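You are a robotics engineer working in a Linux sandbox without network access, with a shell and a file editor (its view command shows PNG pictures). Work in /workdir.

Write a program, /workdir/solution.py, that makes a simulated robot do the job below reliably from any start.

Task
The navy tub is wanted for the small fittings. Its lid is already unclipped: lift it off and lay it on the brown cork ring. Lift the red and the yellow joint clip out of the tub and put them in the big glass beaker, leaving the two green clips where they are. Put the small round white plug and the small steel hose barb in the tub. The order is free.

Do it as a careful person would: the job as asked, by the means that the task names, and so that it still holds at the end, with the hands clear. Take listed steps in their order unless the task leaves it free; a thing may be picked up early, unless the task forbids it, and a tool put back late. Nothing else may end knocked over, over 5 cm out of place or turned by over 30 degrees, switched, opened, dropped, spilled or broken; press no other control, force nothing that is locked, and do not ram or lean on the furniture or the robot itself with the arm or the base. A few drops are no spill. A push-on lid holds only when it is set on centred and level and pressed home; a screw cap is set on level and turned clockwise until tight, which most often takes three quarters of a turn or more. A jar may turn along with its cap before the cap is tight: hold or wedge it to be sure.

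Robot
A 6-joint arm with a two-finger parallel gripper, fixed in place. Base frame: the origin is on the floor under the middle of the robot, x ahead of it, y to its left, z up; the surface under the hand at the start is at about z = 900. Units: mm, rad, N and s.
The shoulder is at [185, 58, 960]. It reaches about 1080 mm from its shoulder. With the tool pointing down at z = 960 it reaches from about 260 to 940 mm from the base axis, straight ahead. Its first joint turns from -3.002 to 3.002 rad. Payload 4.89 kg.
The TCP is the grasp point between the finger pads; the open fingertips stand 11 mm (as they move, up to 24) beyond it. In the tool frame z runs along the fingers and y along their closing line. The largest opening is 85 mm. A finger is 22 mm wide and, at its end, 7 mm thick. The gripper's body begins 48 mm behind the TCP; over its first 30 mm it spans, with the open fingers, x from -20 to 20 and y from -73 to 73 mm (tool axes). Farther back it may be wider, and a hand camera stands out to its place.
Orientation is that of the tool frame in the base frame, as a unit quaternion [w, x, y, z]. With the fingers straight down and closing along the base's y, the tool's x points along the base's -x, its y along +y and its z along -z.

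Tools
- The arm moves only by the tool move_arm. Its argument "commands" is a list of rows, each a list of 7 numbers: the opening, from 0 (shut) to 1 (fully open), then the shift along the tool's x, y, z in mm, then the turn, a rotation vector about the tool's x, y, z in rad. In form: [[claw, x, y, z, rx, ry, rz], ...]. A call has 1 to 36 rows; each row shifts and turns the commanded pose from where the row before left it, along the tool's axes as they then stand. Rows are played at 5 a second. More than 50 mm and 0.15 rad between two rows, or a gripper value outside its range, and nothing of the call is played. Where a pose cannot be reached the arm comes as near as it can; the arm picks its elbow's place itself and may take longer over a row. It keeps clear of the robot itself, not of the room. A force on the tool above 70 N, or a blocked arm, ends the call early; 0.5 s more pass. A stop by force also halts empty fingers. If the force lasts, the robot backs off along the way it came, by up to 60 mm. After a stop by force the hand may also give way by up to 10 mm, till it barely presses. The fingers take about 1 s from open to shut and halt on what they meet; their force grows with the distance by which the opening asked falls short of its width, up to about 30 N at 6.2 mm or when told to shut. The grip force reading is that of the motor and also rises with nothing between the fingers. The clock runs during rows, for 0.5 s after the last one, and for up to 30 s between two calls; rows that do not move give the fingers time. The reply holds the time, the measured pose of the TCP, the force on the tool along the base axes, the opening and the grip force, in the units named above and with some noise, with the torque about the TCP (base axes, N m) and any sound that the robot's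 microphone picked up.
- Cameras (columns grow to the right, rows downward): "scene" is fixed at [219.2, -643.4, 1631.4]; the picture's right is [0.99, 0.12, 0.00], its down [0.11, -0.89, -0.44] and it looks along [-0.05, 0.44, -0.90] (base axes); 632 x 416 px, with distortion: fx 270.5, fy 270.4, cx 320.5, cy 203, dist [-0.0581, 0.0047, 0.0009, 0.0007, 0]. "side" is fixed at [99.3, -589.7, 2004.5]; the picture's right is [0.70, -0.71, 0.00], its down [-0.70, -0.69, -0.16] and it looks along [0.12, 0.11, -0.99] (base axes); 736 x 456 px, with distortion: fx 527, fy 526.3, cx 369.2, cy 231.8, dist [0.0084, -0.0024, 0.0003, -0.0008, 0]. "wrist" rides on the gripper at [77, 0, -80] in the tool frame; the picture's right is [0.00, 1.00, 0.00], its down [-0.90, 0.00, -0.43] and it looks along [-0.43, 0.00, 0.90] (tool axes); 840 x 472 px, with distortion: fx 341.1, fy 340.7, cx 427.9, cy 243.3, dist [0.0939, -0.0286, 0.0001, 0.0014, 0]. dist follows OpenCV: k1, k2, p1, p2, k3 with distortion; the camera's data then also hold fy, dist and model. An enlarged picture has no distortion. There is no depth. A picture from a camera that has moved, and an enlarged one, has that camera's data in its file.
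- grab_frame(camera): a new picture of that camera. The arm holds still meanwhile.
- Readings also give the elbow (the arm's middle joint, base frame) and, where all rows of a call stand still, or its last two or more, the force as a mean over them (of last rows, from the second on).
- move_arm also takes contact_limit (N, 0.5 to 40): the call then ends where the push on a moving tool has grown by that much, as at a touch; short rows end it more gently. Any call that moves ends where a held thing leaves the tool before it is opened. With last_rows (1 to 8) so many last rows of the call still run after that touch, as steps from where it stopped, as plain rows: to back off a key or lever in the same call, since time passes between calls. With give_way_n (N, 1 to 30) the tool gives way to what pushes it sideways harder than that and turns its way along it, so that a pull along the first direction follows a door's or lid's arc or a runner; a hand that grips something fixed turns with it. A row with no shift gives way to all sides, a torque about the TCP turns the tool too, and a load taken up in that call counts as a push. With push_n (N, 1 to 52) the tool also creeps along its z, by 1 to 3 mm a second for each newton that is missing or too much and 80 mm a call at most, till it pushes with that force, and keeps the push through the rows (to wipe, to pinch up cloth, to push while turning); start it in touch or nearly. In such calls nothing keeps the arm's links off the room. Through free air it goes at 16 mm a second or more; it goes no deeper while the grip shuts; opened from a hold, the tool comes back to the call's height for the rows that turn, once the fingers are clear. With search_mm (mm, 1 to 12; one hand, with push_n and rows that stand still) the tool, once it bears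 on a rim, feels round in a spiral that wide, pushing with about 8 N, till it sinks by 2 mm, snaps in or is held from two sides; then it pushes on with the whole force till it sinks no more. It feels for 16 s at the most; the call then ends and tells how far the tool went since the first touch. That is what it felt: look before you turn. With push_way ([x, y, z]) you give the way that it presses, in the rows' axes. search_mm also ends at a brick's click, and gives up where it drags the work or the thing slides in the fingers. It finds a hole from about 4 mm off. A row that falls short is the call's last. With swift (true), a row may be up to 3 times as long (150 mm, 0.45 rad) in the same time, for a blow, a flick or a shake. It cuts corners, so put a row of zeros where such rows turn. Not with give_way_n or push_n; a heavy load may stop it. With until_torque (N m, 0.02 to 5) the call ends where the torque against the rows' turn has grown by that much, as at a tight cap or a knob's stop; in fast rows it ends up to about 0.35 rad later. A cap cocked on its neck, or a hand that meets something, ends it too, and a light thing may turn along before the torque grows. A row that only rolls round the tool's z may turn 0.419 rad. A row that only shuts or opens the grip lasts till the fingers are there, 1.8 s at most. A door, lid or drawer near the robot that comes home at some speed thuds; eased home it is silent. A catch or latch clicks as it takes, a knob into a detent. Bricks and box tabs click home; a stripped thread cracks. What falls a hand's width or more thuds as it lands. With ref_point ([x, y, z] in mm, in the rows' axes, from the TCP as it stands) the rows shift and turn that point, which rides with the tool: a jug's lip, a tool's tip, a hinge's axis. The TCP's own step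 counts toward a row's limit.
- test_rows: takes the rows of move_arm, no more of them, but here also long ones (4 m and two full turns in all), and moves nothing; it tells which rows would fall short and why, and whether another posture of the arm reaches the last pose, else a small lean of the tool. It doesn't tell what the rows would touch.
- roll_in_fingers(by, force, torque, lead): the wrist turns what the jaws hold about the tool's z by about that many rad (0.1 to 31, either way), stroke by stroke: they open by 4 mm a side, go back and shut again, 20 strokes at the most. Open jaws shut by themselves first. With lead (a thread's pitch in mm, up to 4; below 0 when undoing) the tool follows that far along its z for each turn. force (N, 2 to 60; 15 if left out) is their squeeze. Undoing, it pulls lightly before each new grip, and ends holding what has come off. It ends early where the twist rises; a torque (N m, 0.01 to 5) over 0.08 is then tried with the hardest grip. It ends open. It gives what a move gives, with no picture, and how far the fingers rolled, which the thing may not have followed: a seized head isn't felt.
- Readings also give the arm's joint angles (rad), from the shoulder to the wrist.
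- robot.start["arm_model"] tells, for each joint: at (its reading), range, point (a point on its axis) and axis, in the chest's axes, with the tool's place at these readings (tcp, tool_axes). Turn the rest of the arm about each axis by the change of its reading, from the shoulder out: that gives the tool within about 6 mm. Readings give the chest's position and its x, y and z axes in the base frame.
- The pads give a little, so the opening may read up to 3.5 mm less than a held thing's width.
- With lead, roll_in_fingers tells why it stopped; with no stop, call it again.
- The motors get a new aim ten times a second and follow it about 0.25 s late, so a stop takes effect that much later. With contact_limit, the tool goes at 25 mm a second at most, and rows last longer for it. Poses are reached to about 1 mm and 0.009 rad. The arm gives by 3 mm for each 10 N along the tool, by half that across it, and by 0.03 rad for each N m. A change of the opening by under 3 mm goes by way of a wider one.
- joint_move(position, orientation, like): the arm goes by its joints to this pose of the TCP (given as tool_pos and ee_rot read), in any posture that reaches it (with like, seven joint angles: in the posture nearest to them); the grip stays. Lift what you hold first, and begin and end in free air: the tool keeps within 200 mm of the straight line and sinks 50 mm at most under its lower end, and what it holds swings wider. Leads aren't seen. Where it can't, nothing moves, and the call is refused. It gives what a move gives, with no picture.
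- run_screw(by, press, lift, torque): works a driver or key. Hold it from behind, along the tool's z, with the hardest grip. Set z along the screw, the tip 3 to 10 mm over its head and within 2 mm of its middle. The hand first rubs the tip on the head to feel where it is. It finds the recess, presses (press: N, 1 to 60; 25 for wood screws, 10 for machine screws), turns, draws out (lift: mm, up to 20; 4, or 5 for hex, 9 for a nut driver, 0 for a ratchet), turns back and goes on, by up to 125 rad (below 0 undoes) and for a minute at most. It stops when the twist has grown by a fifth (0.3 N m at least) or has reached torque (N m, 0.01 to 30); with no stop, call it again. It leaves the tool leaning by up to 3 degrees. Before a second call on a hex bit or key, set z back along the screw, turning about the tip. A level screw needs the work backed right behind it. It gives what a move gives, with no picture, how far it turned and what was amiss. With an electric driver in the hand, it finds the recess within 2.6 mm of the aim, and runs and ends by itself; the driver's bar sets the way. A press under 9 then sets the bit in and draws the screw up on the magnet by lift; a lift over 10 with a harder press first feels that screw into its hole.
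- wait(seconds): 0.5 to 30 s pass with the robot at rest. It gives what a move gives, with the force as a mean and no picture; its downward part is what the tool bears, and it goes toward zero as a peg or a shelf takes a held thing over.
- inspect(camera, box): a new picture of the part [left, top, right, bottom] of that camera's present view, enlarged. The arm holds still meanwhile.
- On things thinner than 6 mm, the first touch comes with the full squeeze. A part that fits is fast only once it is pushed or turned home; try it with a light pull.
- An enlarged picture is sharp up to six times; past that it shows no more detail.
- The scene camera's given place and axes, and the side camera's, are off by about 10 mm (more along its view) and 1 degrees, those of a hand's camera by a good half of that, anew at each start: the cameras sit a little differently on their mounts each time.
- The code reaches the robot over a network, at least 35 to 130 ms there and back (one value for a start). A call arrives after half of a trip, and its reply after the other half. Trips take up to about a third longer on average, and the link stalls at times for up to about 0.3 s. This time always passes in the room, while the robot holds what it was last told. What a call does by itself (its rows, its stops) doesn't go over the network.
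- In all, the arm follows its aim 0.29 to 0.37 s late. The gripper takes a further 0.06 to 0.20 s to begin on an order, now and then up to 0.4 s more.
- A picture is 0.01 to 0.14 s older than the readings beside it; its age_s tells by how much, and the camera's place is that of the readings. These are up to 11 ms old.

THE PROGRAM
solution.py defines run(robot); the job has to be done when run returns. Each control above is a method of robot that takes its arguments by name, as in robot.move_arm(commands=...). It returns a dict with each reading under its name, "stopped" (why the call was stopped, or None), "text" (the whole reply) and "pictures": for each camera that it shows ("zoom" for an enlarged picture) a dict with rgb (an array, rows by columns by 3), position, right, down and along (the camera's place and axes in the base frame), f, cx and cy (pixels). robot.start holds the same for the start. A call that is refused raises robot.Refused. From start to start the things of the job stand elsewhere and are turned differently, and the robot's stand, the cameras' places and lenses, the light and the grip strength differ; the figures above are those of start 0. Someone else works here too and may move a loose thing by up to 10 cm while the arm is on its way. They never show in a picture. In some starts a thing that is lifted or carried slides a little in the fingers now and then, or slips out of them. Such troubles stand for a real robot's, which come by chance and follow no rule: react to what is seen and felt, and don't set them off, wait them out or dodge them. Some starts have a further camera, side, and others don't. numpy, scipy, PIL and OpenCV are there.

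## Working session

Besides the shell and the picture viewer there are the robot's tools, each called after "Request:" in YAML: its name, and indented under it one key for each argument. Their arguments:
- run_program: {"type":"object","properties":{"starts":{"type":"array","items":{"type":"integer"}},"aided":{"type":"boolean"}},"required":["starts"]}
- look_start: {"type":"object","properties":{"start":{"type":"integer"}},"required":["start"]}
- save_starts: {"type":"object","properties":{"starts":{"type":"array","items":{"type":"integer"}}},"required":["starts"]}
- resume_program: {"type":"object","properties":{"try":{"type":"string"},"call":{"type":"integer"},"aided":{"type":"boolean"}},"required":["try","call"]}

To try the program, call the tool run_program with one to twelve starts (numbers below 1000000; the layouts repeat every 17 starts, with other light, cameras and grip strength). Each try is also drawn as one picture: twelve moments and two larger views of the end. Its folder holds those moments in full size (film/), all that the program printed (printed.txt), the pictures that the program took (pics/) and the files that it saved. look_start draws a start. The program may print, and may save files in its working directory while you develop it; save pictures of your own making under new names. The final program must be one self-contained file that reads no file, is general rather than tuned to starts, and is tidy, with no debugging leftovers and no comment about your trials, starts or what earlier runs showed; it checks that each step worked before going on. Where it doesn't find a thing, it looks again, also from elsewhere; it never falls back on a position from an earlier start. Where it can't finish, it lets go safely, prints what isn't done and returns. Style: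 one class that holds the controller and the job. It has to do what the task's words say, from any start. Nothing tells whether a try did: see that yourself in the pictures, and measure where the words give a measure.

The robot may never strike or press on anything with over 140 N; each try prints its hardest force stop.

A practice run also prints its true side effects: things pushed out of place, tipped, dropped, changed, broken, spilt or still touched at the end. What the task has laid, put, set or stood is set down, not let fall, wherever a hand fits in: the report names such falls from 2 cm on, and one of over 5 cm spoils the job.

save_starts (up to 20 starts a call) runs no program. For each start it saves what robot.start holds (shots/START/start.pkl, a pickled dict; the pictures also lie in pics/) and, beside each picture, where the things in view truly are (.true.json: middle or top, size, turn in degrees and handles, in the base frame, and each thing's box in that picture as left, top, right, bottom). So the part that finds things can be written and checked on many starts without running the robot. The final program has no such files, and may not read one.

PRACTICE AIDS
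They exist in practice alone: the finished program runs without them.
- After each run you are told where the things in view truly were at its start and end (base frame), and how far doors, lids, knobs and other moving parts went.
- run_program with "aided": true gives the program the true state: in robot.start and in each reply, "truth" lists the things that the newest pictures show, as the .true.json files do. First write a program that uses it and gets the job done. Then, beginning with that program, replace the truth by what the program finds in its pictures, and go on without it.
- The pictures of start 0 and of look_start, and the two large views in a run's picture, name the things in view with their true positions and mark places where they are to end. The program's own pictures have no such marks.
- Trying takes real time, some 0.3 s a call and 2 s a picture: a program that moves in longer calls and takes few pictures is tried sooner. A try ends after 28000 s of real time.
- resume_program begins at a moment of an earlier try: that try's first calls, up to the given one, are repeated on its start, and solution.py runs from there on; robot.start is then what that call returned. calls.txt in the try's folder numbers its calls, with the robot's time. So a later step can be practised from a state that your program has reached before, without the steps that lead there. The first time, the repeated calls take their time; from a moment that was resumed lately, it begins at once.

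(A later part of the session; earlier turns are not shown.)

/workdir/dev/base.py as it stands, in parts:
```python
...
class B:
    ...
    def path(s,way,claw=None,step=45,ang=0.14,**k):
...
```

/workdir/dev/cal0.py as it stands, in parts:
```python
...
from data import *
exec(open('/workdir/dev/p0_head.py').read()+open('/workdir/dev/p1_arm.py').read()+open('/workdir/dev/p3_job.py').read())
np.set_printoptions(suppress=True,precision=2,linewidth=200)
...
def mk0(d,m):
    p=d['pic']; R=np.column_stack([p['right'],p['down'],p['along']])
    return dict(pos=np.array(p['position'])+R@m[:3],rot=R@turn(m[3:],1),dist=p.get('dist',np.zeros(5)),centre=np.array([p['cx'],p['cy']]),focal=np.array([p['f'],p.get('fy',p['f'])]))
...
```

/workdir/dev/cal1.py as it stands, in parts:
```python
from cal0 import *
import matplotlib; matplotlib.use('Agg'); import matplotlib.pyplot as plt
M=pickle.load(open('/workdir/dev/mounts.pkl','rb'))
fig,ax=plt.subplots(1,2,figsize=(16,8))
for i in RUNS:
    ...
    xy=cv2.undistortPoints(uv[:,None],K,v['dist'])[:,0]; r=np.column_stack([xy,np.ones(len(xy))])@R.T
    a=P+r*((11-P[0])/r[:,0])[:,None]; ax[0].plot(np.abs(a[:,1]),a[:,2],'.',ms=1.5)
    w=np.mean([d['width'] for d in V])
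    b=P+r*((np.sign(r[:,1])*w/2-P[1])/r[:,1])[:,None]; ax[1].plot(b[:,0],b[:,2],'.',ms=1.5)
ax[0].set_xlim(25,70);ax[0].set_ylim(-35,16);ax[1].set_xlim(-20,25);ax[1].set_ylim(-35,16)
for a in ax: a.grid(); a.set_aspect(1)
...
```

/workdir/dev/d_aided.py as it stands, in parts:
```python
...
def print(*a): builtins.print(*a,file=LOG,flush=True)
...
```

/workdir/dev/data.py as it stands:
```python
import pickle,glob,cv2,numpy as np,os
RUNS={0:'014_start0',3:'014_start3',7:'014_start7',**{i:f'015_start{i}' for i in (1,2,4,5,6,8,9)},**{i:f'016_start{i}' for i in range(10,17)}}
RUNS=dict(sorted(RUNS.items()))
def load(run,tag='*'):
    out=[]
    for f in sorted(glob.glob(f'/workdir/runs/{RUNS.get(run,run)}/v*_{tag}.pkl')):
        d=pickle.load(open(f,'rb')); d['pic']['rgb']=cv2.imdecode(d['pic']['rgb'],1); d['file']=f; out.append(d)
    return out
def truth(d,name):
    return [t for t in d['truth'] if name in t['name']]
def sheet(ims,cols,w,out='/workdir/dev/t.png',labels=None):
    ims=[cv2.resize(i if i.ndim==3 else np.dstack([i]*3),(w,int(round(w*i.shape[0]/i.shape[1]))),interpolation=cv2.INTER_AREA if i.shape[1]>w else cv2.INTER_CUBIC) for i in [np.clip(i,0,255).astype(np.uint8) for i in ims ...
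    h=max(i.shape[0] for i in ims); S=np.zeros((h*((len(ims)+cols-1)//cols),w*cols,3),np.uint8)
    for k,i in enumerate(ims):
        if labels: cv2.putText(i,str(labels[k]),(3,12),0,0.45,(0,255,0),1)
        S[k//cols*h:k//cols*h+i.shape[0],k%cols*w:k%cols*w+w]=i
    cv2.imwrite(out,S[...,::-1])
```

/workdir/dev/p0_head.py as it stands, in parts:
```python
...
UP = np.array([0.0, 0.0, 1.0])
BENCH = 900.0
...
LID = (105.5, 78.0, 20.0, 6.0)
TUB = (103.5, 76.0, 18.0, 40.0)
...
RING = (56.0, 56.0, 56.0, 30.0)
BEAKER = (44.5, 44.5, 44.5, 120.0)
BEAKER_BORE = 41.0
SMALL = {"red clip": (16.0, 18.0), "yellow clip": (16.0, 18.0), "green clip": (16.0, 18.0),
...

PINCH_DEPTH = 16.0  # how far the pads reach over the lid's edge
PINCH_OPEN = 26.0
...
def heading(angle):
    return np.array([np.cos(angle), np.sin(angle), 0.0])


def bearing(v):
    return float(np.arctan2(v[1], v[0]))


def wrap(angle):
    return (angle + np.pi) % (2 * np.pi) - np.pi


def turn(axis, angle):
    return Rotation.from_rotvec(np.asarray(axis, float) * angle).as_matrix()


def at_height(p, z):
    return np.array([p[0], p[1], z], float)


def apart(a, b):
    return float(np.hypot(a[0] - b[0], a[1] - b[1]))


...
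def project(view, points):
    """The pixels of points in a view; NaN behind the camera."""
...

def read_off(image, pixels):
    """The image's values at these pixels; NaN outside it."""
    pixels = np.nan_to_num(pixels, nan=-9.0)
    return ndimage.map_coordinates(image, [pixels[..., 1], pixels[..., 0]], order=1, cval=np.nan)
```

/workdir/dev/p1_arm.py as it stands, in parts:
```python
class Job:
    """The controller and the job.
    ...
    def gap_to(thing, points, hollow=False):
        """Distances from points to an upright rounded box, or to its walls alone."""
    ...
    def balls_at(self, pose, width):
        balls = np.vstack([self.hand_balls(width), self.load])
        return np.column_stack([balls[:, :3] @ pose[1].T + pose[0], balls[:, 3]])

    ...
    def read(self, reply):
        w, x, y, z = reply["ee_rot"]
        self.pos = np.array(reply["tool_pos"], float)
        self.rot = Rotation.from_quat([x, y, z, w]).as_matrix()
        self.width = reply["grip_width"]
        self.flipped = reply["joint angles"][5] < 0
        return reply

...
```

View /workdir/dev/t.png

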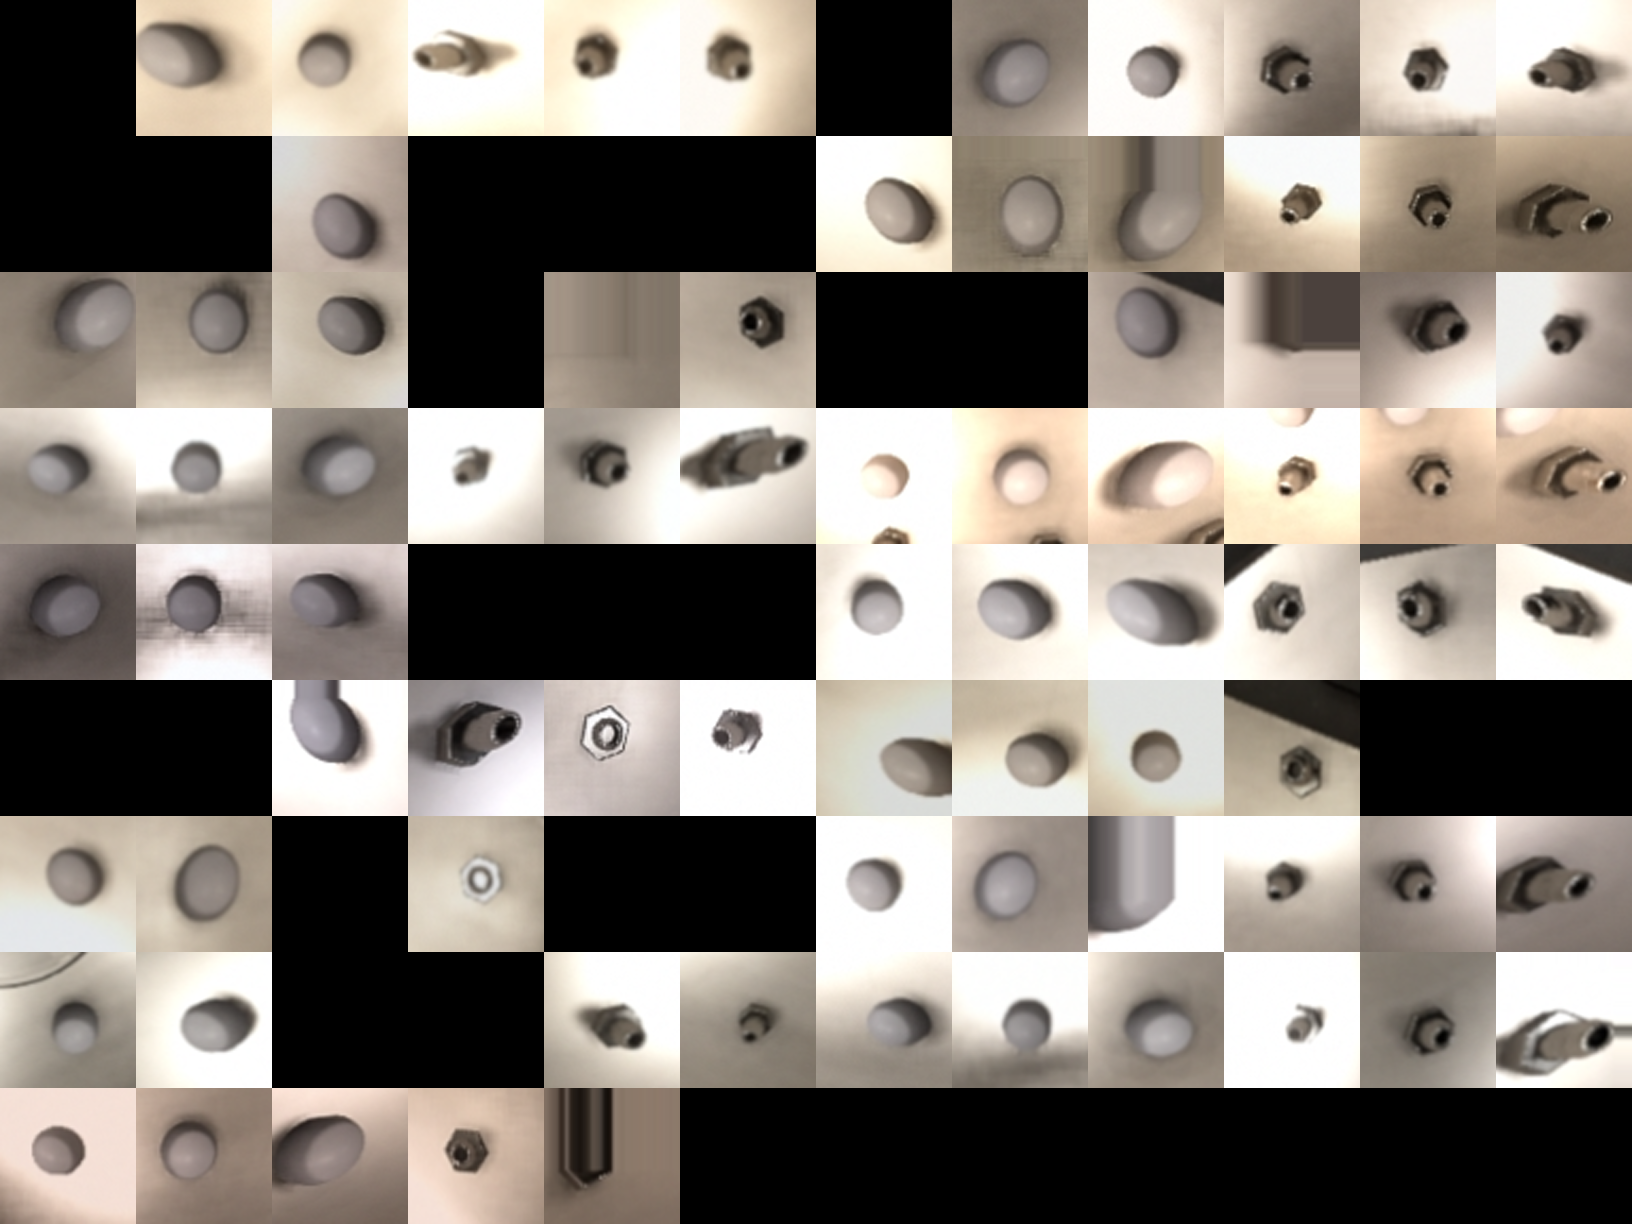

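```bash
cd /workdir/dev && python3 - <<'E'
s=open('cal1.py').read()
s=s.replace("import matplotlib; matplotlib.use('Agg'); import matplotlib.pyplot as plt\n","").replace("fig,ax=plt.subplots(1,2,figsize=(16,8))","""S=14; ax=[np.full((51*S,45*S,3),255,np.uint8) for _ in range(2)]; X0=(25,-20)
for k in (0,1):
    for x in range(X0[k],X0[k]+45,5): cv2.line(ax[k],((x-X0[k])*S,0),((x-X0[k])*S,999),(200,200,200)); cv2.putText(ax[k],str(x),((x-X0[k])*S,12),0,.4,(0,0,0))
    for z in range(-35,16,5): cv2.line(ax[k],(0,(16-z)*S),(999,(16-z)*S),(200,200,200)); cv2.putText(ax[k],str(z),(0,(16-z)*S),0,.4,(0,0,0))
def plot(k,x,z,i):
    for a,b in zip(x,z):
        if abs(a)<200 and abs(b)<200: cv2.circle(ax[k],(int((a-X0[k])*S),int((16-b)*S)),0,(i*67%200,i*131%200,i*29%200),-1)""")
s=s.replace("ax[0].plot(np.abs(a[:,1]),a[:,2],'.',ms=1.5)","plot(0,np.abs(a[:,1]),a[:,2],i)").replace("ax[1].plot(b[:,0],b[:,2],'.',ms=1.5)","plot(1,b[:,0],b[:,2],i)")
s=s[:s.index("ax[0].set_xlim")]+"cv2.imwrite('t.png',np.hstack(ax))\n"
open('cal1.py','w').write(s)
E
python3 cal1.py
```

```text
(no output)
```

View /workdir/dev/t.png

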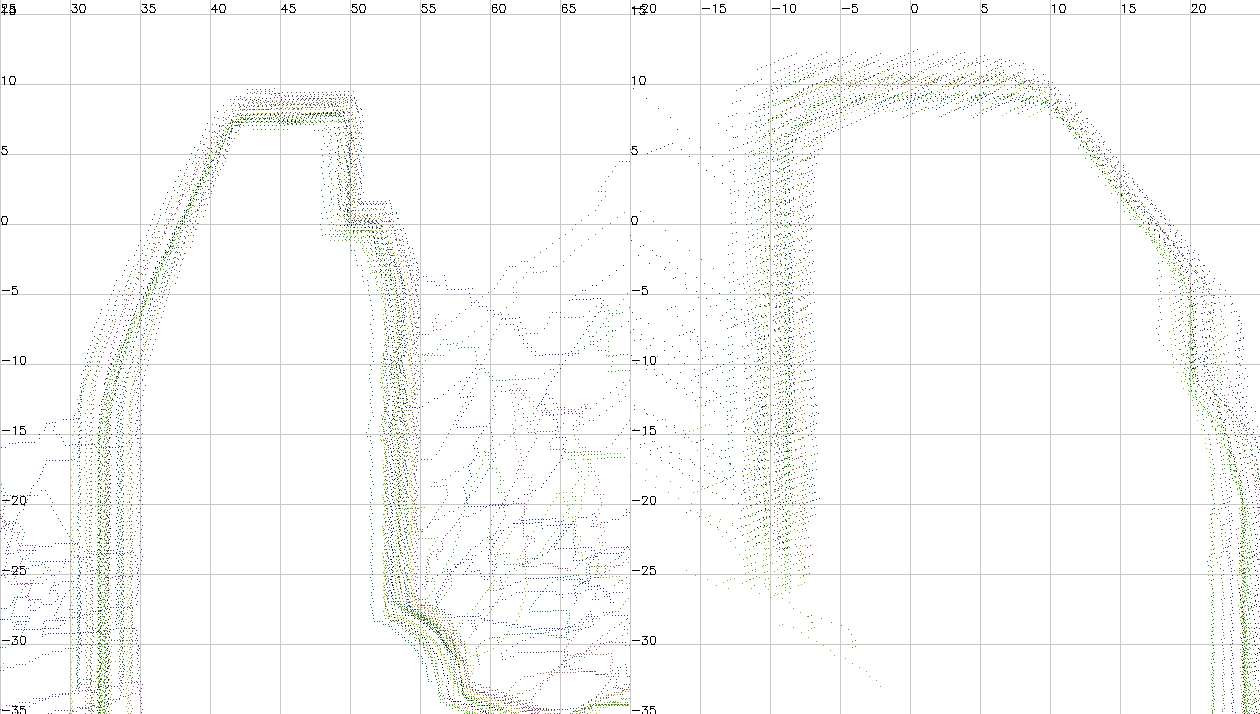

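```bash
cd /workdir && cat > dev/p2_see.py <<'E'
    # ------------------------------------------------------------------ pictures

    def view_of(self, picture, on_hand=True):
        """A view: the picture, its camera's corrected pose, and where the fingers hide the room."""
        rot = np.column_stack([picture["right"], picture["down"], picture["along"]])
        view = {"pos": np.array(picture["position"], float), "rot": rot, "dist": picture.get("dist", np.zeros(5)),
                "centre": np.array([picture["cx"], picture["cy"]]),
                "focal": np.array([picture["f"], picture.get("fy", picture["f"])]),
                "rgb": cv2.GaussianBlur(picture["rgb"].astype(np.float32), (0, 0), 0.7),
                "hand": (self.pos, self.rot), "blind": np.zeros(picture["rgb"].shape[:2], np.float32)}
        if on_hand:
            view.update(self.remount(view, self.mount))
            hidden = np.zeros(view["blind"].shape, np.uint8)
            balls = self.balls_at(view["hand"], self.width)
            balls = np.vstack([balls[:36], balls[-1:] + (0, 0, 0, 2) if len(self.load) == 1 else balls[:0]])
            depths = (balls[:, :3] - view["pos"]) @ view["rot"][:, 2]
            for pixel, radius, depth in zip(project(view, balls[:, :3]), balls[:, 3], depths):
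                if depth > 5:
                    cv2.circle(hidden, tuple(int(v) for v in pixel), int((radius + 4) * view["focal"][0] / depth), 1, -1)
            view["blind"][hidden > 0] = np.nan
        return view

    def look(self, at=None):
        """A new view from the hand; with at, enlarged round that point."""
        picture = self.robot.grab_frame(camera="wrist")["pictures"]["wrist"]
        view = self.view_of(picture)
        if at is None:
            return view
        height, width = view["blind"].shape
        u, v = np.clip(np.nan_to_num(project(view, at)), (140, 80), (width - 141, height - 81)).astype(int).tolist()
        reply = self.robot.inspect(camera="wrist", box=[u - 140, v - 80, u + 140, v + 80])
        return self.view_of(reply["pictures"]["zoom"])

    def remount(self, view, mount):
        """The camera's pose when it sits off its given place by mount (a shift and a turn, in tool axes)."""
        axes = view["hand"][1]
        return {"pos": view["pos"] + axes @ mount[:3], "rot": turn(axes @ mount[3:], 1.0) @ view["rot"]}

    @staticmethod
    def fit(trace, guess, spread, reaches, kernel=STEP):
        """Moves a model till its outline lies on edges in the pictures.

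        trace(params) gives for each picture an image, a view, outline points and points just
        outside them.  Returns the params, and the edge's strength at each outline point in sight.
        """
        def frames(params):
            for image, view, points, outer in trace(params):
                pixels = project(view, points)
                along = np.gradient(pixels, axis=0)
                normals = np.column_stack([along[:, 1], -along[:, 0]]) / (np.hypot(*along.T)[:, None] + 1e-9)
                yield image, pixels, normals * np.sign(((project(view, outer) - pixels) * normals).sum(1))[:, None]

        def search(params, reach):
            steps = np.arange(-2 * reach - len(kernel) // 2, 2 * reach + len(kernel) // 2 + 1) / 2
            found = []
            for image, pixels, normals in frames(params):
                profile = read_off(image, pixels[:, None] + normals[:, None] * steps[:, None])
                rise = np.lib.stride_tricks.sliding_window_view(profile, len(kernel), axis=1) @ kernel
                seen = np.isfinite(rise[:, 2 * reach])
                rise = np.nan_to_num(rise, nan=-1e3)
                offsets = rise.argmax(1) / 2 - reach
                found.append(np.column_stack([pixels + normals * offsets[:, None], normals, rise.max(1), seen]))
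            return np.vstack(found)

        params, spread = np.array(guess, float), np.array(spread, float)
        for reach in reaches:
            found = search(params, reach)
            use = (found[:, 5] > 0) & (found[:, 4] > 2)
            if use.sum() < 12:
                break
            edges = found[use]
            weights = np.minimum(edges[:, 4] / np.median(edges[:, 4]), 1.0)

            def misfit(p, scale=0.5 + reach * 0.15):
                pixels = np.vstack([project(view, points) for _, view, points, _ in trace(p)])[use]
                off = np.nan_to_num(((pixels - edges[:, :2]) * edges[:, 2:4]).sum(1)) / scale
                return np.concatenate([weights * np.sign(off) * np.sqrt(np.log1p(off ** 2)), (p - guess) / spread])

            params = optimize.least_squares(misfit, params, x_scale=spread, max_nfev=12).x
        found = search(params, 2)
        return params, found[found[:, 5] > 0, 4]

    def calibrate(self, views):
        """Finds how the camera sits on the hand from the open fingers, which stay put in all views."""
        image = np.max([view["rgb"].mean(2) for view in views], axis=0)
        pos, rot = views[0]["hand"]
        still = dict(views[0], hand=(UP * 0, np.eye(3)), rot=rot.T @ views[0]["rot"],
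                     pos=np.mean([(view["pos"] - view["hand"][0]) @ view["hand"][1] for view in views], axis=0))
        still["rot"] = Rotation.from_matrix([view["hand"][1].T @ view["rot"] for view in views]).mean().as_matrix()
        lines = [(np.linspace(a, b, count) * (1, side, 1), np.multiply(out, (1, side, 1)))
                 for a, b, out, count in FINGER_EDGES for side in (1, -1)]

        def trace(mount):
            view = dict(still, **self.remount(still, mount))
            return [(image, view, points, points + out) for points, out in lines]

        mount, strength = self.fit(trace, np.zeros(6), [5.0] * 3 + [0.008] * 3, (45, 25, 10, 4, 2))
        if np.mean(strength > 10) < 0.8:
            return False
        self.mount = mount
        for view in views:
            view.update(self.remount(view, mount))
        return True

E
python3 - <<'E'
s=open('/workdir/dev/p0_head.py').read()
s=s.replace('''PINCH_DEPTH =''','''# Straight stretches of an open finger's outline in the tool frame: from, to, outward, points.
FINGER_EDGES = (((11, 43.5, 8.2), (11, 48.5, 8.2), (0, 0, 1), 14), ((11, 49.6, 6.5), (11, 49.6, 2.5), (0, 1, 0), 5),
                ((11, 53.3, -8), (11, 53.3, -23), (0, 1, 0), 10), ((6, 42.5, 10), (-3, 42.5, 10), (0, 0, 1), 10),
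                ((-9.2, 42.5, 2), (-9.2, 42.5, -20), (-1, 0, 0), 16))

# What a rising edge and a thin dark line look like across, in steps of half a pixel.
STEP = np.array([-0.5, -0.5, 0, 0, 0, 0.5, 0.5])
LINE = np.array([0.25, 0.25, 0, 0, 0, 0, -0.33, -0.34, -0.33, 0, 0, 0, 0, 0.25, 0.25])

PINCH_DEPTH =''',1)
open('/workdir/dev/p0_head.py','w').write(s)
E
cat > dev/off.py <<'E'
import sys,time; sys.path.insert(0,'/workdir/dev')
from data import *
exec(''.join(open(f'/workdir/dev/{n}.py').read() for n in ('p0_head','p1_arm','p2_see','p3_job')))
np.set_printoptions(suppress=True,precision=1,linewidth=200,legacy='1.25')
START=pickle.load(open('/workdir/shots/0/start.pkl','rb'))
class Rb: start=START
def newjob(i=None):
    r=Rb()
    if i is not None: r.start=pickle.load(open(f'/workdir/shots/{i}/start.pkl','rb'))
    return Job(r)
def view(j,d,held=False):
    j.pos,j.rot,j.width=d['pos'],d['rot'],d['width']; j.load=np.array([[0,0,14,14.]]) if held else np.zeros((0,4)); return j.view_of(d['pic'])
def th(t,size):
    pos=at_height(t['centre'],t['foot_top_z'][0]); yaw=np.radians(t['yaw']+90)
    if heading(yaw)@pos<0: yaw+=np.pi
    return dict(pos=pos,yaw=yaw,size=size)
def calibrated(i):
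    j=newjob(i if isinstance(i,int) else None); D=load(i,'survey'); V=[view(j,d) for d in D]; ok=j.calibrate(V); assert ok
    return j,D,[view(j,d) for d in D]
E
cat > dev/cal2.py <<'E'
from off import *
import cal0
M=pickle.load(open('/workdir/dev/mounts.pkl','rb')); E=[]
for i in RUNS:
    t=time.time(); j,D,V=calibrated(i); d=D[1]; v=V[1]; w=cal0.mk0(d,M[i]); row=[]
    for P in ([0,0,85],[0,0,300],[0,250,300],[0,-250,300],[-200,0,300]):
        X=d['pos']+d['rot']@P; uv=project(w,X)
        r=optimize.least_squares(lambda e:project(v,X+d['rot']@[e[0],e[1],0])-uv,[0,0]).x; row+=list(r)
    E.append(row); print(i,j.mount[:3],np.degrees(j.mount[3:]),np.array(row),round(time.time()-t,2))
print(np.mean(E,0),np.std(E,0))
E
cd dev && python3 cal2.py
```

```text
0 [-0.7   3.61  3.09] [-0.68 -0.1  -0.38] [0.74 0.29 1.99 0.3  2.22 0.19 1.77 0.44 2.98 0.49] 0.22
1 [-1.26  1.89  5.  ] [ 0.08  0.33 -0.16] [-0.1  -0.62 -0.13  1.21 -0.77  2.94  0.5   2.32 -0.48  1.05] 0.23
2 [ 4.14  1.51 -2.25] [-0.08  0.74  0.31] [0.53 0.27 2.84 0.95 3.37 1.37 2.31 1.56 4.52 1.51] 0.21
3 [-0.08 -2.69 -1.33] [ 0.26  0.49 -0.2 ] [ 0.43 -0.5   0.57 -0.46 -0.42 -0.46  1.55 -0.4   0.69 -1.24] 0.22
4 [-5.38 -4.08  6.03] [ 0.27 -0.01 -0.05] [0.94 0.19 3.44 0.95 3.35 1.72 3.52 1.37 4.94 0.99] 0.2
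5 [-4.13  0.3  12.64] [-0.15  0.16  0.09] [0.2  0.12 3.2  0.94 3.38 1.7  3.02 1.49 5.15 1.23] 0.18
6 [-3.05  3.78  3.33] [-0.24 -0.11 -0.19] [ 0.19  0.08  0.47  2.48  1.46  4.08 -0.51  4.57  0.89  3.7 ] 0.22
7 [0.91 1.19 4.67] [ 0.02  0.3  -0.11] [ 1.39 -0.02  3.42  2.83  3.97  5.3   2.88  4.8   4.55  3.8 ] 0.19
8 [0.06 3.26 6.38] [-0.21 -0.   -0.61] [ 1.12 -0.29  5.72  1.79  6.82  3.72  4.63  3.12  8.49  3.08] 0.2
9 [-0.85  2.02 -0.04] [-0.38  0.2  -0.03] [0.91 0.4  2.52 1.12 3.5  1.51 1.54 1.84 3.76 2.04] 0.18
10 [-4.01  2.42  6.68] [-0.2   0.04 -0.4 ] [ 0.56 -0.52  3.15  0.33  2.76  1.23  3.54  0.75  4.64  0.19] 0.19
11 [10.09  1.82 -6.37] [ 0.23  0.72 -0.23] [ 2.07 -0.06  7.03  2.42  7.45  4.26  6.61  4.36 10.45  3.27] 0.18
12 [ 1.81 -0.9  -4.76] [ 0.31  0.13 -0.35] [ 1.16 -0.33  5.38 -1.19  3.89 -2.04  6.88 -1.71  8.36 -2.56] 0.16
13 [0.49 3.36 0.56] [-0.45  0.21 -0.25] [ 0.22 -0.07  2.32  1.05  3.26  1.87  1.38  1.99  3.78  2.04] 0.19
14 [ 6.55 -1.57  3.84] [ 0.49  0.65 -0.04] [ 2.67 -0.66  7.8  -0.28  7.47  0.19  8.14 -0.16 11.15 -0.49] 0.2
15 [ 0.97 -2.64 -2.19] [ 0.32  0.53 -0.3 ] [ 0.36 -0.18  0.05  0.54 -0.45  1.13  0.55  1.05 -0.2   0.28] 0.19
16 [ 0.63  4.28 -1.06] [-0.65  0.3  -0.38] [0.54 0.28 4.8  2.67 6.03 4.78 3.59 4.26 7.38 4.12] 0.2
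[ 0.82 -0.09  3.21  1.04  3.37  1.97  3.05  1.86  4.77  1.38] [0.69 0.33 2.27 1.1  2.48 1.92 2.32 1.82 3.39 1.81]
```

```bash
cd /workdir/dev && cat > b0.py <<'E'
from off import *
ims=[];lab=[]
for i in (10,11,13,15,16,7):
    j,D,V=calibrated(i); B=load(i,'beaker')
    sel=[(d,0) for d in D[1:]]+[(B[0],1),(B[1],1)]
    for d,h in sel:
        v=view(j,d,h); t=truth(d,'beaker') or truth(D[2],'beaker'); c=at_height(t[0]['centre'],900); a=np.linspace(0,6.28,40); C=np.column_stack([np.cos(a),np.sin(a),0*a])
        im=d['pic']['rgb'].copy(); im[np.isnan(v['blind'])]//=2; im=cv2.resize(im,None,fx=2,fy=2)
        for r,z in ((44,120),(41,0)):
            for u,w in project(v,c+C*r+UP*z):
                if np.isfinite(u): cv2.circle(im,(int(u*2+.5),int(w*2+.5)),1,(255,0,0),-1)
        u,w=project(v,c+UP*70); s=int(np.clip(2*341*190/np.linalg.norm(c+UP*70-v['pos']),100,900))
        ims.append(cv2.getRectSubPix(im,(s,s),(float(u*2),float(w*2))))
sheet(ims,6,300)
E
python3 b0.py
```

```text
(no output)
```

View /workdir/dev/t.png

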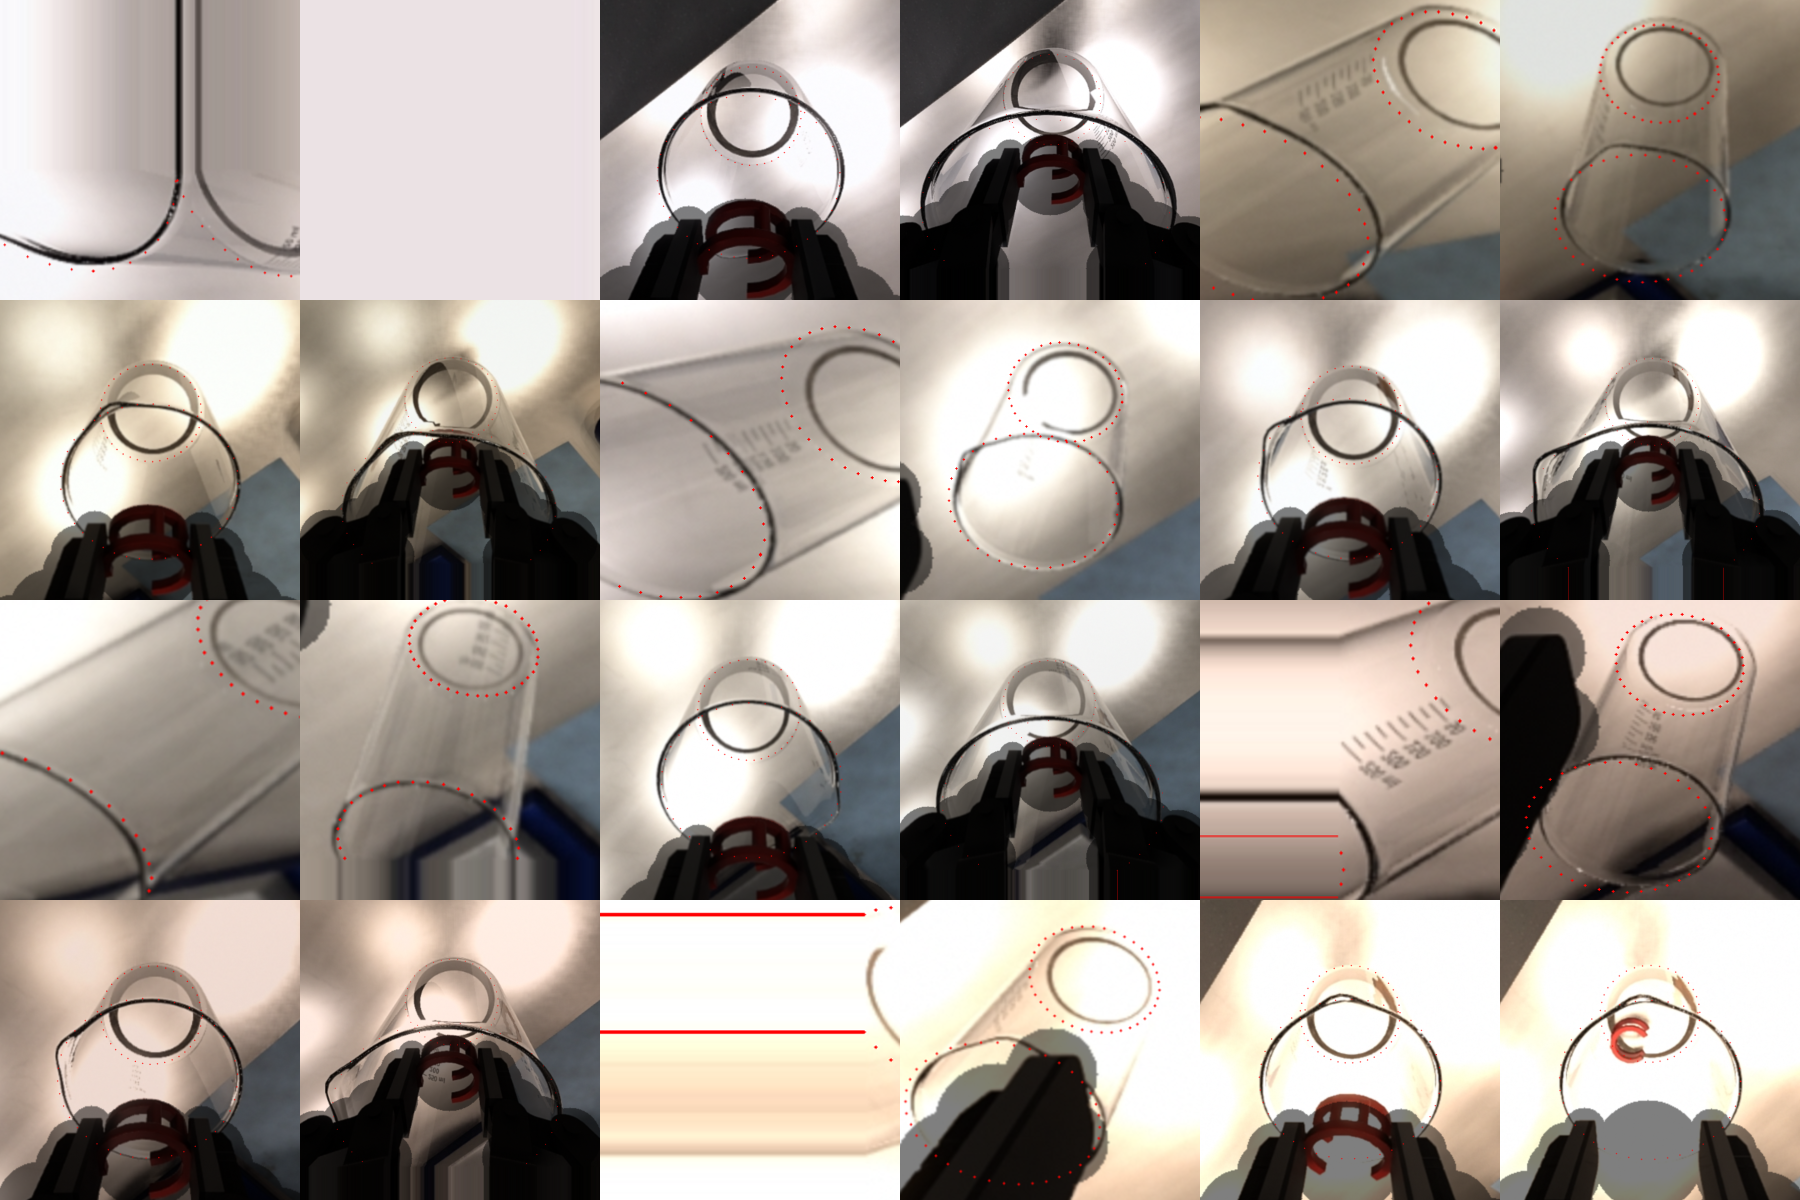

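```bash
cd /workdir/dev && cat > c0.py <<'E'
from off import *
ims=[]
for i in (10,13,7):
    j,D,V=calibrated(i)
    for d in load(i,'tub')[:1]+load(i,'clip')[1:2]:
        v=view(j,d)
        for t in truth(d,'joint clip'):
            if t['centre'][2]>920 or apart(t['centre'],truth(d,'clip tub')[0]['centre'])>100: continue
            g=np.arange(-30,30,.25); X,Y=np.meshgrid(g,-g); P=at_height(t['centre'],922)+np.stack([X,Y,0*X],-1)@turn(UP,np.radians(t['yaw'])).T
            im=np.dstack([np.nan_to_num(read_off(v['rgb'][...,c],project(v,P))) for c in range(3)]); im=((im/255)**.7*255).astype(np.uint8).copy()
            for r in (13,16): cv2.circle(im,(120,120),r*4,(255,255,255),1)
            ims.append(im)
sheet(ims,7,240)
E
python3 c0.py
```

```text
(no output)
```

View /workdir/dev/t.png

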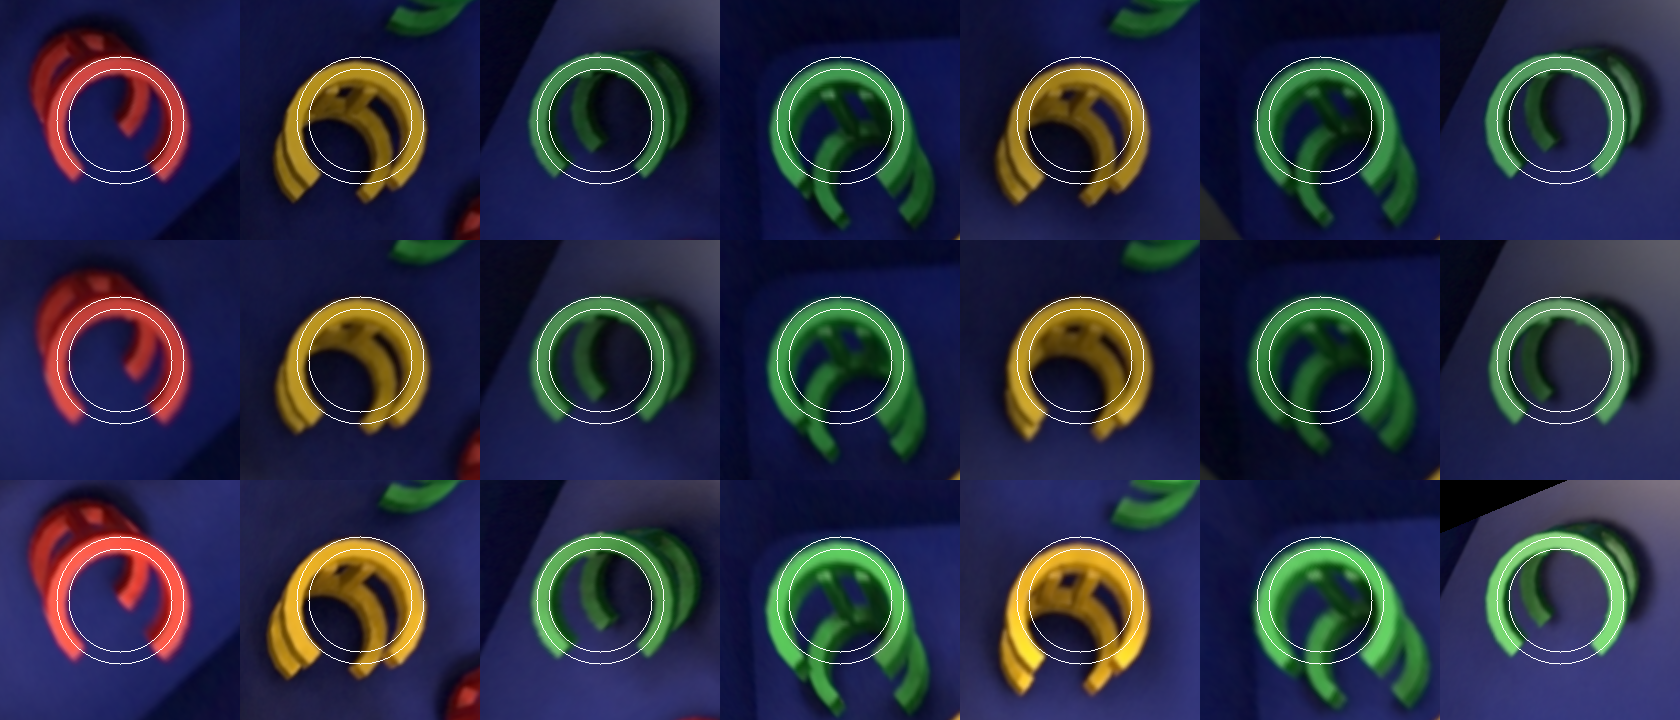

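```bash
cd /workdir && python3 - <<'E'
s=open('dev/p0_head.py').read()
s=s.replace('''LINE = np.array([0.25, 0.25, 0, 0, 0, 0, -0.33, -0.34, -0.33, 0, 0, 0, 0, 0.25, 0.25])
''','''LINE = np.array([0.3, 0.4, 0.3])

# Hue from and to (degrees), least saturation, least brightness.
COLOURS = {"navy": (212, 265, 0.45, 18), "cork": (10, 33, 0.5, 25), "red clip": (-22, 11, 0.58, 40),
           "yellow clip": (34, 62, 0.66, 40), "green clip": (85, 160, 0.36, 22)}
''').replace("# What a rising edge and a thin dark line look like across, in steps of half a pixel.","# Weights across an outline, in steps of half a pixel, that find a rising edge and a line.")
s=s.replace('''def read_off(''','''def tinted(view, colour):
    """1 where the view shows this colour, else 0."""
    low, high, saturation, brightness = COLOURS[colour]
    hue, sat, value = cv2.split(cv2.cvtColor(view["rgb"], cv2.COLOR_RGB2HSV))
    return (((hue - low) % 360 < high - low) & (sat > saturation) & (value > brightness)).astype(np.float32)


def plan_grid(centre, reach, step):
    """A level square of points round centre, at its height."""
    offsets = np.arange(-int(reach / step), int(reach / step) + 1) * step
    return np.dstack([*np.meshgrid(offsets, offsets), np.zeros((len(offsets),) * 2)]) + centre


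def lay_flat(view, image, grid):
    """The image as a map over the grid; NaN where the view does not show it."""
    return read_off(image + view["blind"], project(view, grid)).astype(np.float32)


def match(plan, inside, outside):
    """At each point of a map, its mean under the template inside less that under outside."""
    template = (inside / inside.sum() - outside / outside.sum()).astype(np.float32)
    return cv2.filter2D(np.nan_to_num(plan), -1, template, borderType=cv2.BORDER_CONSTANT)


def read_off(''')
open('dev/p0_head.py','w').write(s)
E
cat >> dev/p2_see.py <<'E'
    # ------------------------------------------------------------------ finding the big things

    def silhouette(self, thing, view):
        """The outline of an upright thing as the view sees it: points, and points just outside."""
        points = self.outline(thing["size"], 100) @ turn(UP, thing["yaw"]).T
        normals = np.cross(np.roll(points, -1, axis=0) - np.roll(points, 1, axis=0), UP)
        points = points + thing["pos"]
        points[:, 2] += thing["size"][3] * (((view["pos"] - points) * normals).sum(1) < 0)
        return points, points + normals * 0.1

    def search_box(self, views, colour, size, near, reach, avoid=None):
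        """Where round near, and which way round, a patch of this colour and size shows best."""
        grid, cells = plan_grid(near + UP * size[3], reach + 130, 5.0), plan_grid(UP * 0, 150, 5.0).reshape(-1, 3)
        plan = sum(np.nan_to_num(lay_flat(view, tinted(view, colour), grid) - 0.3) for view in views)
        allowed = np.linalg.norm(grid[..., :2] - near[:2], axis=2) <= reach
        if avoid is not None:
            plan[self.gap_to(avoid, grid.reshape(-1, 3) * (1, 1, 0) + UP * avoid["pos"][2]).reshape(plan.shape) < 0] = 0
        best = (-np.inf, None)
        for swing in np.radians([0] if size is RING else range(-90, 90, 6)):
            thing = {"pos": UP * 0, "yaw": bearing(near - self.shoulder) + swing, "size": size}
            gap = self.gap_to(dict(thing, pos=-UP * size[3] / 2), cells).reshape(61, 61)
            score = np.where(allowed, match(plan, (gap < 0) * (size is not RING or gap > -14) * 1.0,
                                            (gap > 4) & (gap < 24)), -np.inf)
            if score.max() > best[0]:
                best = (score.max(), dict(thing, pos=grid.reshape(-1, 3)[score.argmax()] - UP * size[3]))
        thing = best[1]
        if heading(thing["yaw"]) @ (thing["pos"] - self.shoulder) < 0:
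            thing["yaw"] += np.pi
        return thing

    def refine(self, thing, views, images, outline, least, kernel=STEP):
        """The thing fitted to the edges in the views, and the share of its outline that shows."""
        def placed(params):
            return dict(thing, pos=at_height(params, thing["pos"][2]), yaw=params[2])

        def trace(params):
            return [(image + view["blind"], view, *part) for view, image in zip(views, images)
                    for part in outline(placed(params), view)]

        scale = max(view["focal"][0] / np.linalg.norm(thing["pos"] - view["pos"]) for view in views)
        reaches = [max(int(mm * scale), 2) for mm in (14, 7, 3, 1.5)]
        params, strength = self.fit(trace, [*thing["pos"][:2], thing["yaw"]], [20, 20, 0.2], reaches, kernel)
        return placed(params), np.sum(strength > least) / max(len(strength), 40)

    def find_navy(self, views, thing, reach, avoid=None):
        """The lid or the tub round its former place, or None."""
        def outline(placed, view):
            points, outer = self.silhouette(placed, view)
            if placed["size"] is TUB:  # its foot is lost in its reflection
                keep = points[:, 2] > placed["pos"][2]
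            else:  # its far edge is lost against the tub
                keep = (points - placed["pos"]) @ heading(placed["yaw"]) < LID[1] - 25
            return [(points, np.where(keep[:, None], outer, np.nan))]

        images = [view["rgb"][..., 0] - view["rgb"][..., 2] for view in views]
        found, share = self.refine(thing, views, images, outline, 5)
        if share < 0.75:
            start = self.search_box(views, "navy", thing["size"], thing["pos"], reach, avoid)
            found, share = self.refine(start, views, images, outline, 5)
        self.share = share
        return found if share > 0.5 else None

    def find_ring(self, views, near, reach):
        start = self.search_box(views, "cork", RING, at_height(near, BENCH), reach)
        found, share = self.refine(start, views, [view["rgb"][..., 2] for view in views],
                                   lambda placed, view: [self.silhouette(placed, view)], 8)
        band = found["pos"] + self.outline((46, 46, 46, 0), 40) + UP * RING[3]
        cork = np.concatenate([read_off(tinted(view, "cork") + view["blind"], project(view, band)) for view in views])
        self.share = share, np.sum(cork > 0.5) / max(np.isfinite(cork).sum(), 15)
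        return found if share > 0.4 and np.sum(cork > 0.5) > 0.7 * max(np.isfinite(cork).sum(), 15) else None

    def find_beaker(self, views, near, reach):
        """The beaker, by the thin dark circles of its rim and its foot, or None."""
        def outline(placed, view):
            circles = [(self.outline((r, r, r, 0), count), placed["pos"] + UP * z) for r, z, count in BEAKER_LINES]
            return [(middle + circle, middle + circle * 1.1) for circle, middle in circles]

        images, score = [], 0
        grid = plan_grid(at_height(near, BENCH), reach + 60, 2.5)
        radii = np.linalg.norm(plan_grid(UP * 0, 60, 2.5), axis=2)
        for view in views:
            grey = view["rgb"].mean(2)
            closed = cv2.morphologyEx(grey, cv2.MORPH_CLOSE, cv2.getStructuringElement(cv2.MORPH_ELLIPSE, (11, 11)))
            images.append(cv2.GaussianBlur(100 * (closed - grey) / (closed + 30), (0, 0), 1.0))
            lines = np.clip(images[-1] - 2, 0, 10)
            score = score + cv2.dilate(sum(
                match(lay_flat(view, lines, grid + UP * z), abs(radii - r) < 2, abs(abs(radii - r) - 8) < 2)
                for r, z, _ in BEAKER_LINES), np.ones((3, 3)))
        score[np.linalg.norm(grid[..., :2] - near[:2], axis=2) > reach] = -np.inf
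        for name in ("lid", "tub", "ring"):
            if name in self.things:
                thing = dict(self.things[name], pos=at_height(self.things[name]["pos"], BENCH))
                score[self.gap_to(thing, grid.reshape(-1, 3)).reshape(score.shape) < 25] = -np.inf
        start = {"pos": grid.reshape(-1, 3)[score.argmax()], "yaw": 0.0, "size": BEAKER}
        found, share = self.refine(start, views, images, outline, 4, LINE)
        self.share = share, score.max()
        return found if share > 0.4 else None

E
sed -i 's/^BEAKER_BORE = 41.0/BEAKER_BORE = 41.0\nBEAKER_LINES = ((43.5, 119.0, 90), (34.0, 2.0, 40))  # its rim and its foot: radius, height, points/' dev/p0_head.py
sed -i 's/found.append(np.column_stack(\[pixels + normals \* offsets\[:, None\], normals, rise.max(1), seen\]))/&/' dev/p2_see.py
cat > dev/t1.py <<'E'
from off import *
def err(f,t,size):
    if f is None: return 'NONE'
    T=th(t,size); y=T['yaw'] if size in (LID,TUB) else bearing(T['pos']); e=(f['pos']-T['pos'])@turn(UP,y)
    return f"({e[0]:5.1f},{e[1]:5.1f}"+(f",{np.degrees(wrap(2*(f['yaw']-T['yaw']))/2):4.1f})" if size in (LID,TUB) else ")")
def sh(j): return str(np.round(j.share,2).tolist())
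def tr(D,n): return [t for d in D for t in truth(d,n)][-1]
if __name__=='__main__':
  for i in RUNS:
    t0=time.time(); j,D,V=calibrated(i); P=j.robot.start['pictures']; j0=newjob(i)
    S=[j0.view_of(p,k=='wrist') for k,p in P.items() if k!='side']
    g=j0.search_box(S,'navy',LID,np.array([500,-250,940.]),700); T=tr(D,'tub lid'); t1=time.time()
    out=[i,'first',err(g,T,LID)]
    lid=j.find_navy(V,g,100); out+=['lid',err(lid,T,LID),sh(j)]; j.things['lid']=lid; t2=time.time()
    c=lid['pos']-heading(lid['yaw'])*330-heading(lid['yaw']+np.pi/2)*130
    r=j.find_ring(V,c,480); out+=['ring',err(r,tr(D,'cork'),RING),sh(j)]; j.things['ring']=r; t3=time.time()
    b=j.find_beaker(V,c,480); out+=['beaker',err(b,tr(D,'beaker'),BEAKER),sh(j)]
    print(*out,np.diff([t0,t1,t2,t3,time.time()]))
E
cd dev && python3 t1.py
```

```text
0 first (-10.6,-13.4, 3.4) lid ( -2.9,  1.3,-0.6) 1.0 ring ( -2.8,  1.9) [0.83, 1.0] beaker ( -3.2,  2.4) [0.87, 11.49] [0.6 0.3 0.4 1.1]
1 first (-16.3,-13.4,-2.6) lid (  4.0, -0.1, 0.4) 1.0 ring (  1.3,  0.4) [0.99, 1.0] beaker (  2.3,  0.6) [0.89, 26.54] [0.6 0.6 0.5 0.5]Traceback (most recent call last):
  File "/workdir/dev/t1.py", line 15, in <module>
    c=lid['pos']-heading(lid['yaw'])*330-heading(lid['yaw']+np.pi/2)*130
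      ~~~^^^^^^^
TypeError: 'NoneType' object is not subscriptable
```

```bash
cd /workdir/dev && cat > t1b.py <<'E'
from t1 import *
ims=[]
for i in RUNS:
    j0=newjob(i); P=j0.robot.start['pictures']; D=load(i,'survey')
    S=[j0.view_of(p,k=='wrist') for k,p in P.items() if k!='side']
    g=j0.search_box(S,'navy',LID,np.array([500,-250,940.]),700); T=tr(D,'tub lid'); print(i,err(g,T,LID),g['pos'])
    if i in (2,8,10,11):
        for v in S:
            im=v['rgb'].copy(); im[tinted(v,'navy')>0]=(255,0,255); ims.append(im)
sheet(ims,4,440)
E
python3 t1b.py
```

```text
0 (-10.6,-13.4, 3.4) [ 580. -620.  940.]
1 (-16.3,-13.4,-2.6) [ 540. -580.  940.]
2 (  1.0,-20.0,-83.6) [810. -35. 940.]
3 ( -2.8,  8.5,-2.6) [ 565. -645.  940.]
4 (  7.1, -2.8,-2.6) [ 600. -625.  940.]
5 ( -3.5,  0.7,-2.6) [ 595. -615.  940.]
6 (  3.5,-27.6,87.4) [ 580. -640.  940.]
7 (  3.5, -6.4,-2.6) [ 595. -625.  940.]
8 ( 11.0, -5.0, 0.4) [820. -20. 940.]
9 ( -7.1, -2.8,-2.6) [ 625. -650.  940.]
10 (  6.0, -5.0, 0.4) [865.  30. 940.]
11 ( -4.0,-35.0, 0.4) [ 855. -100.  940.]
12 (-14.0,-10.0, 0.4) [845. -25. 940.]
13 ( -5.7,  4.2,-2.6) [ 560. -575.  940.]
14 ( 26.0, 20.0, 0.4) [885.   5. 940.]
15 ( 11.3,  1.4,-2.6) [ 570. -660.  940.]
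16 ( -5.7, -2.8, 3.4) [ 555. -580.  940.]
```

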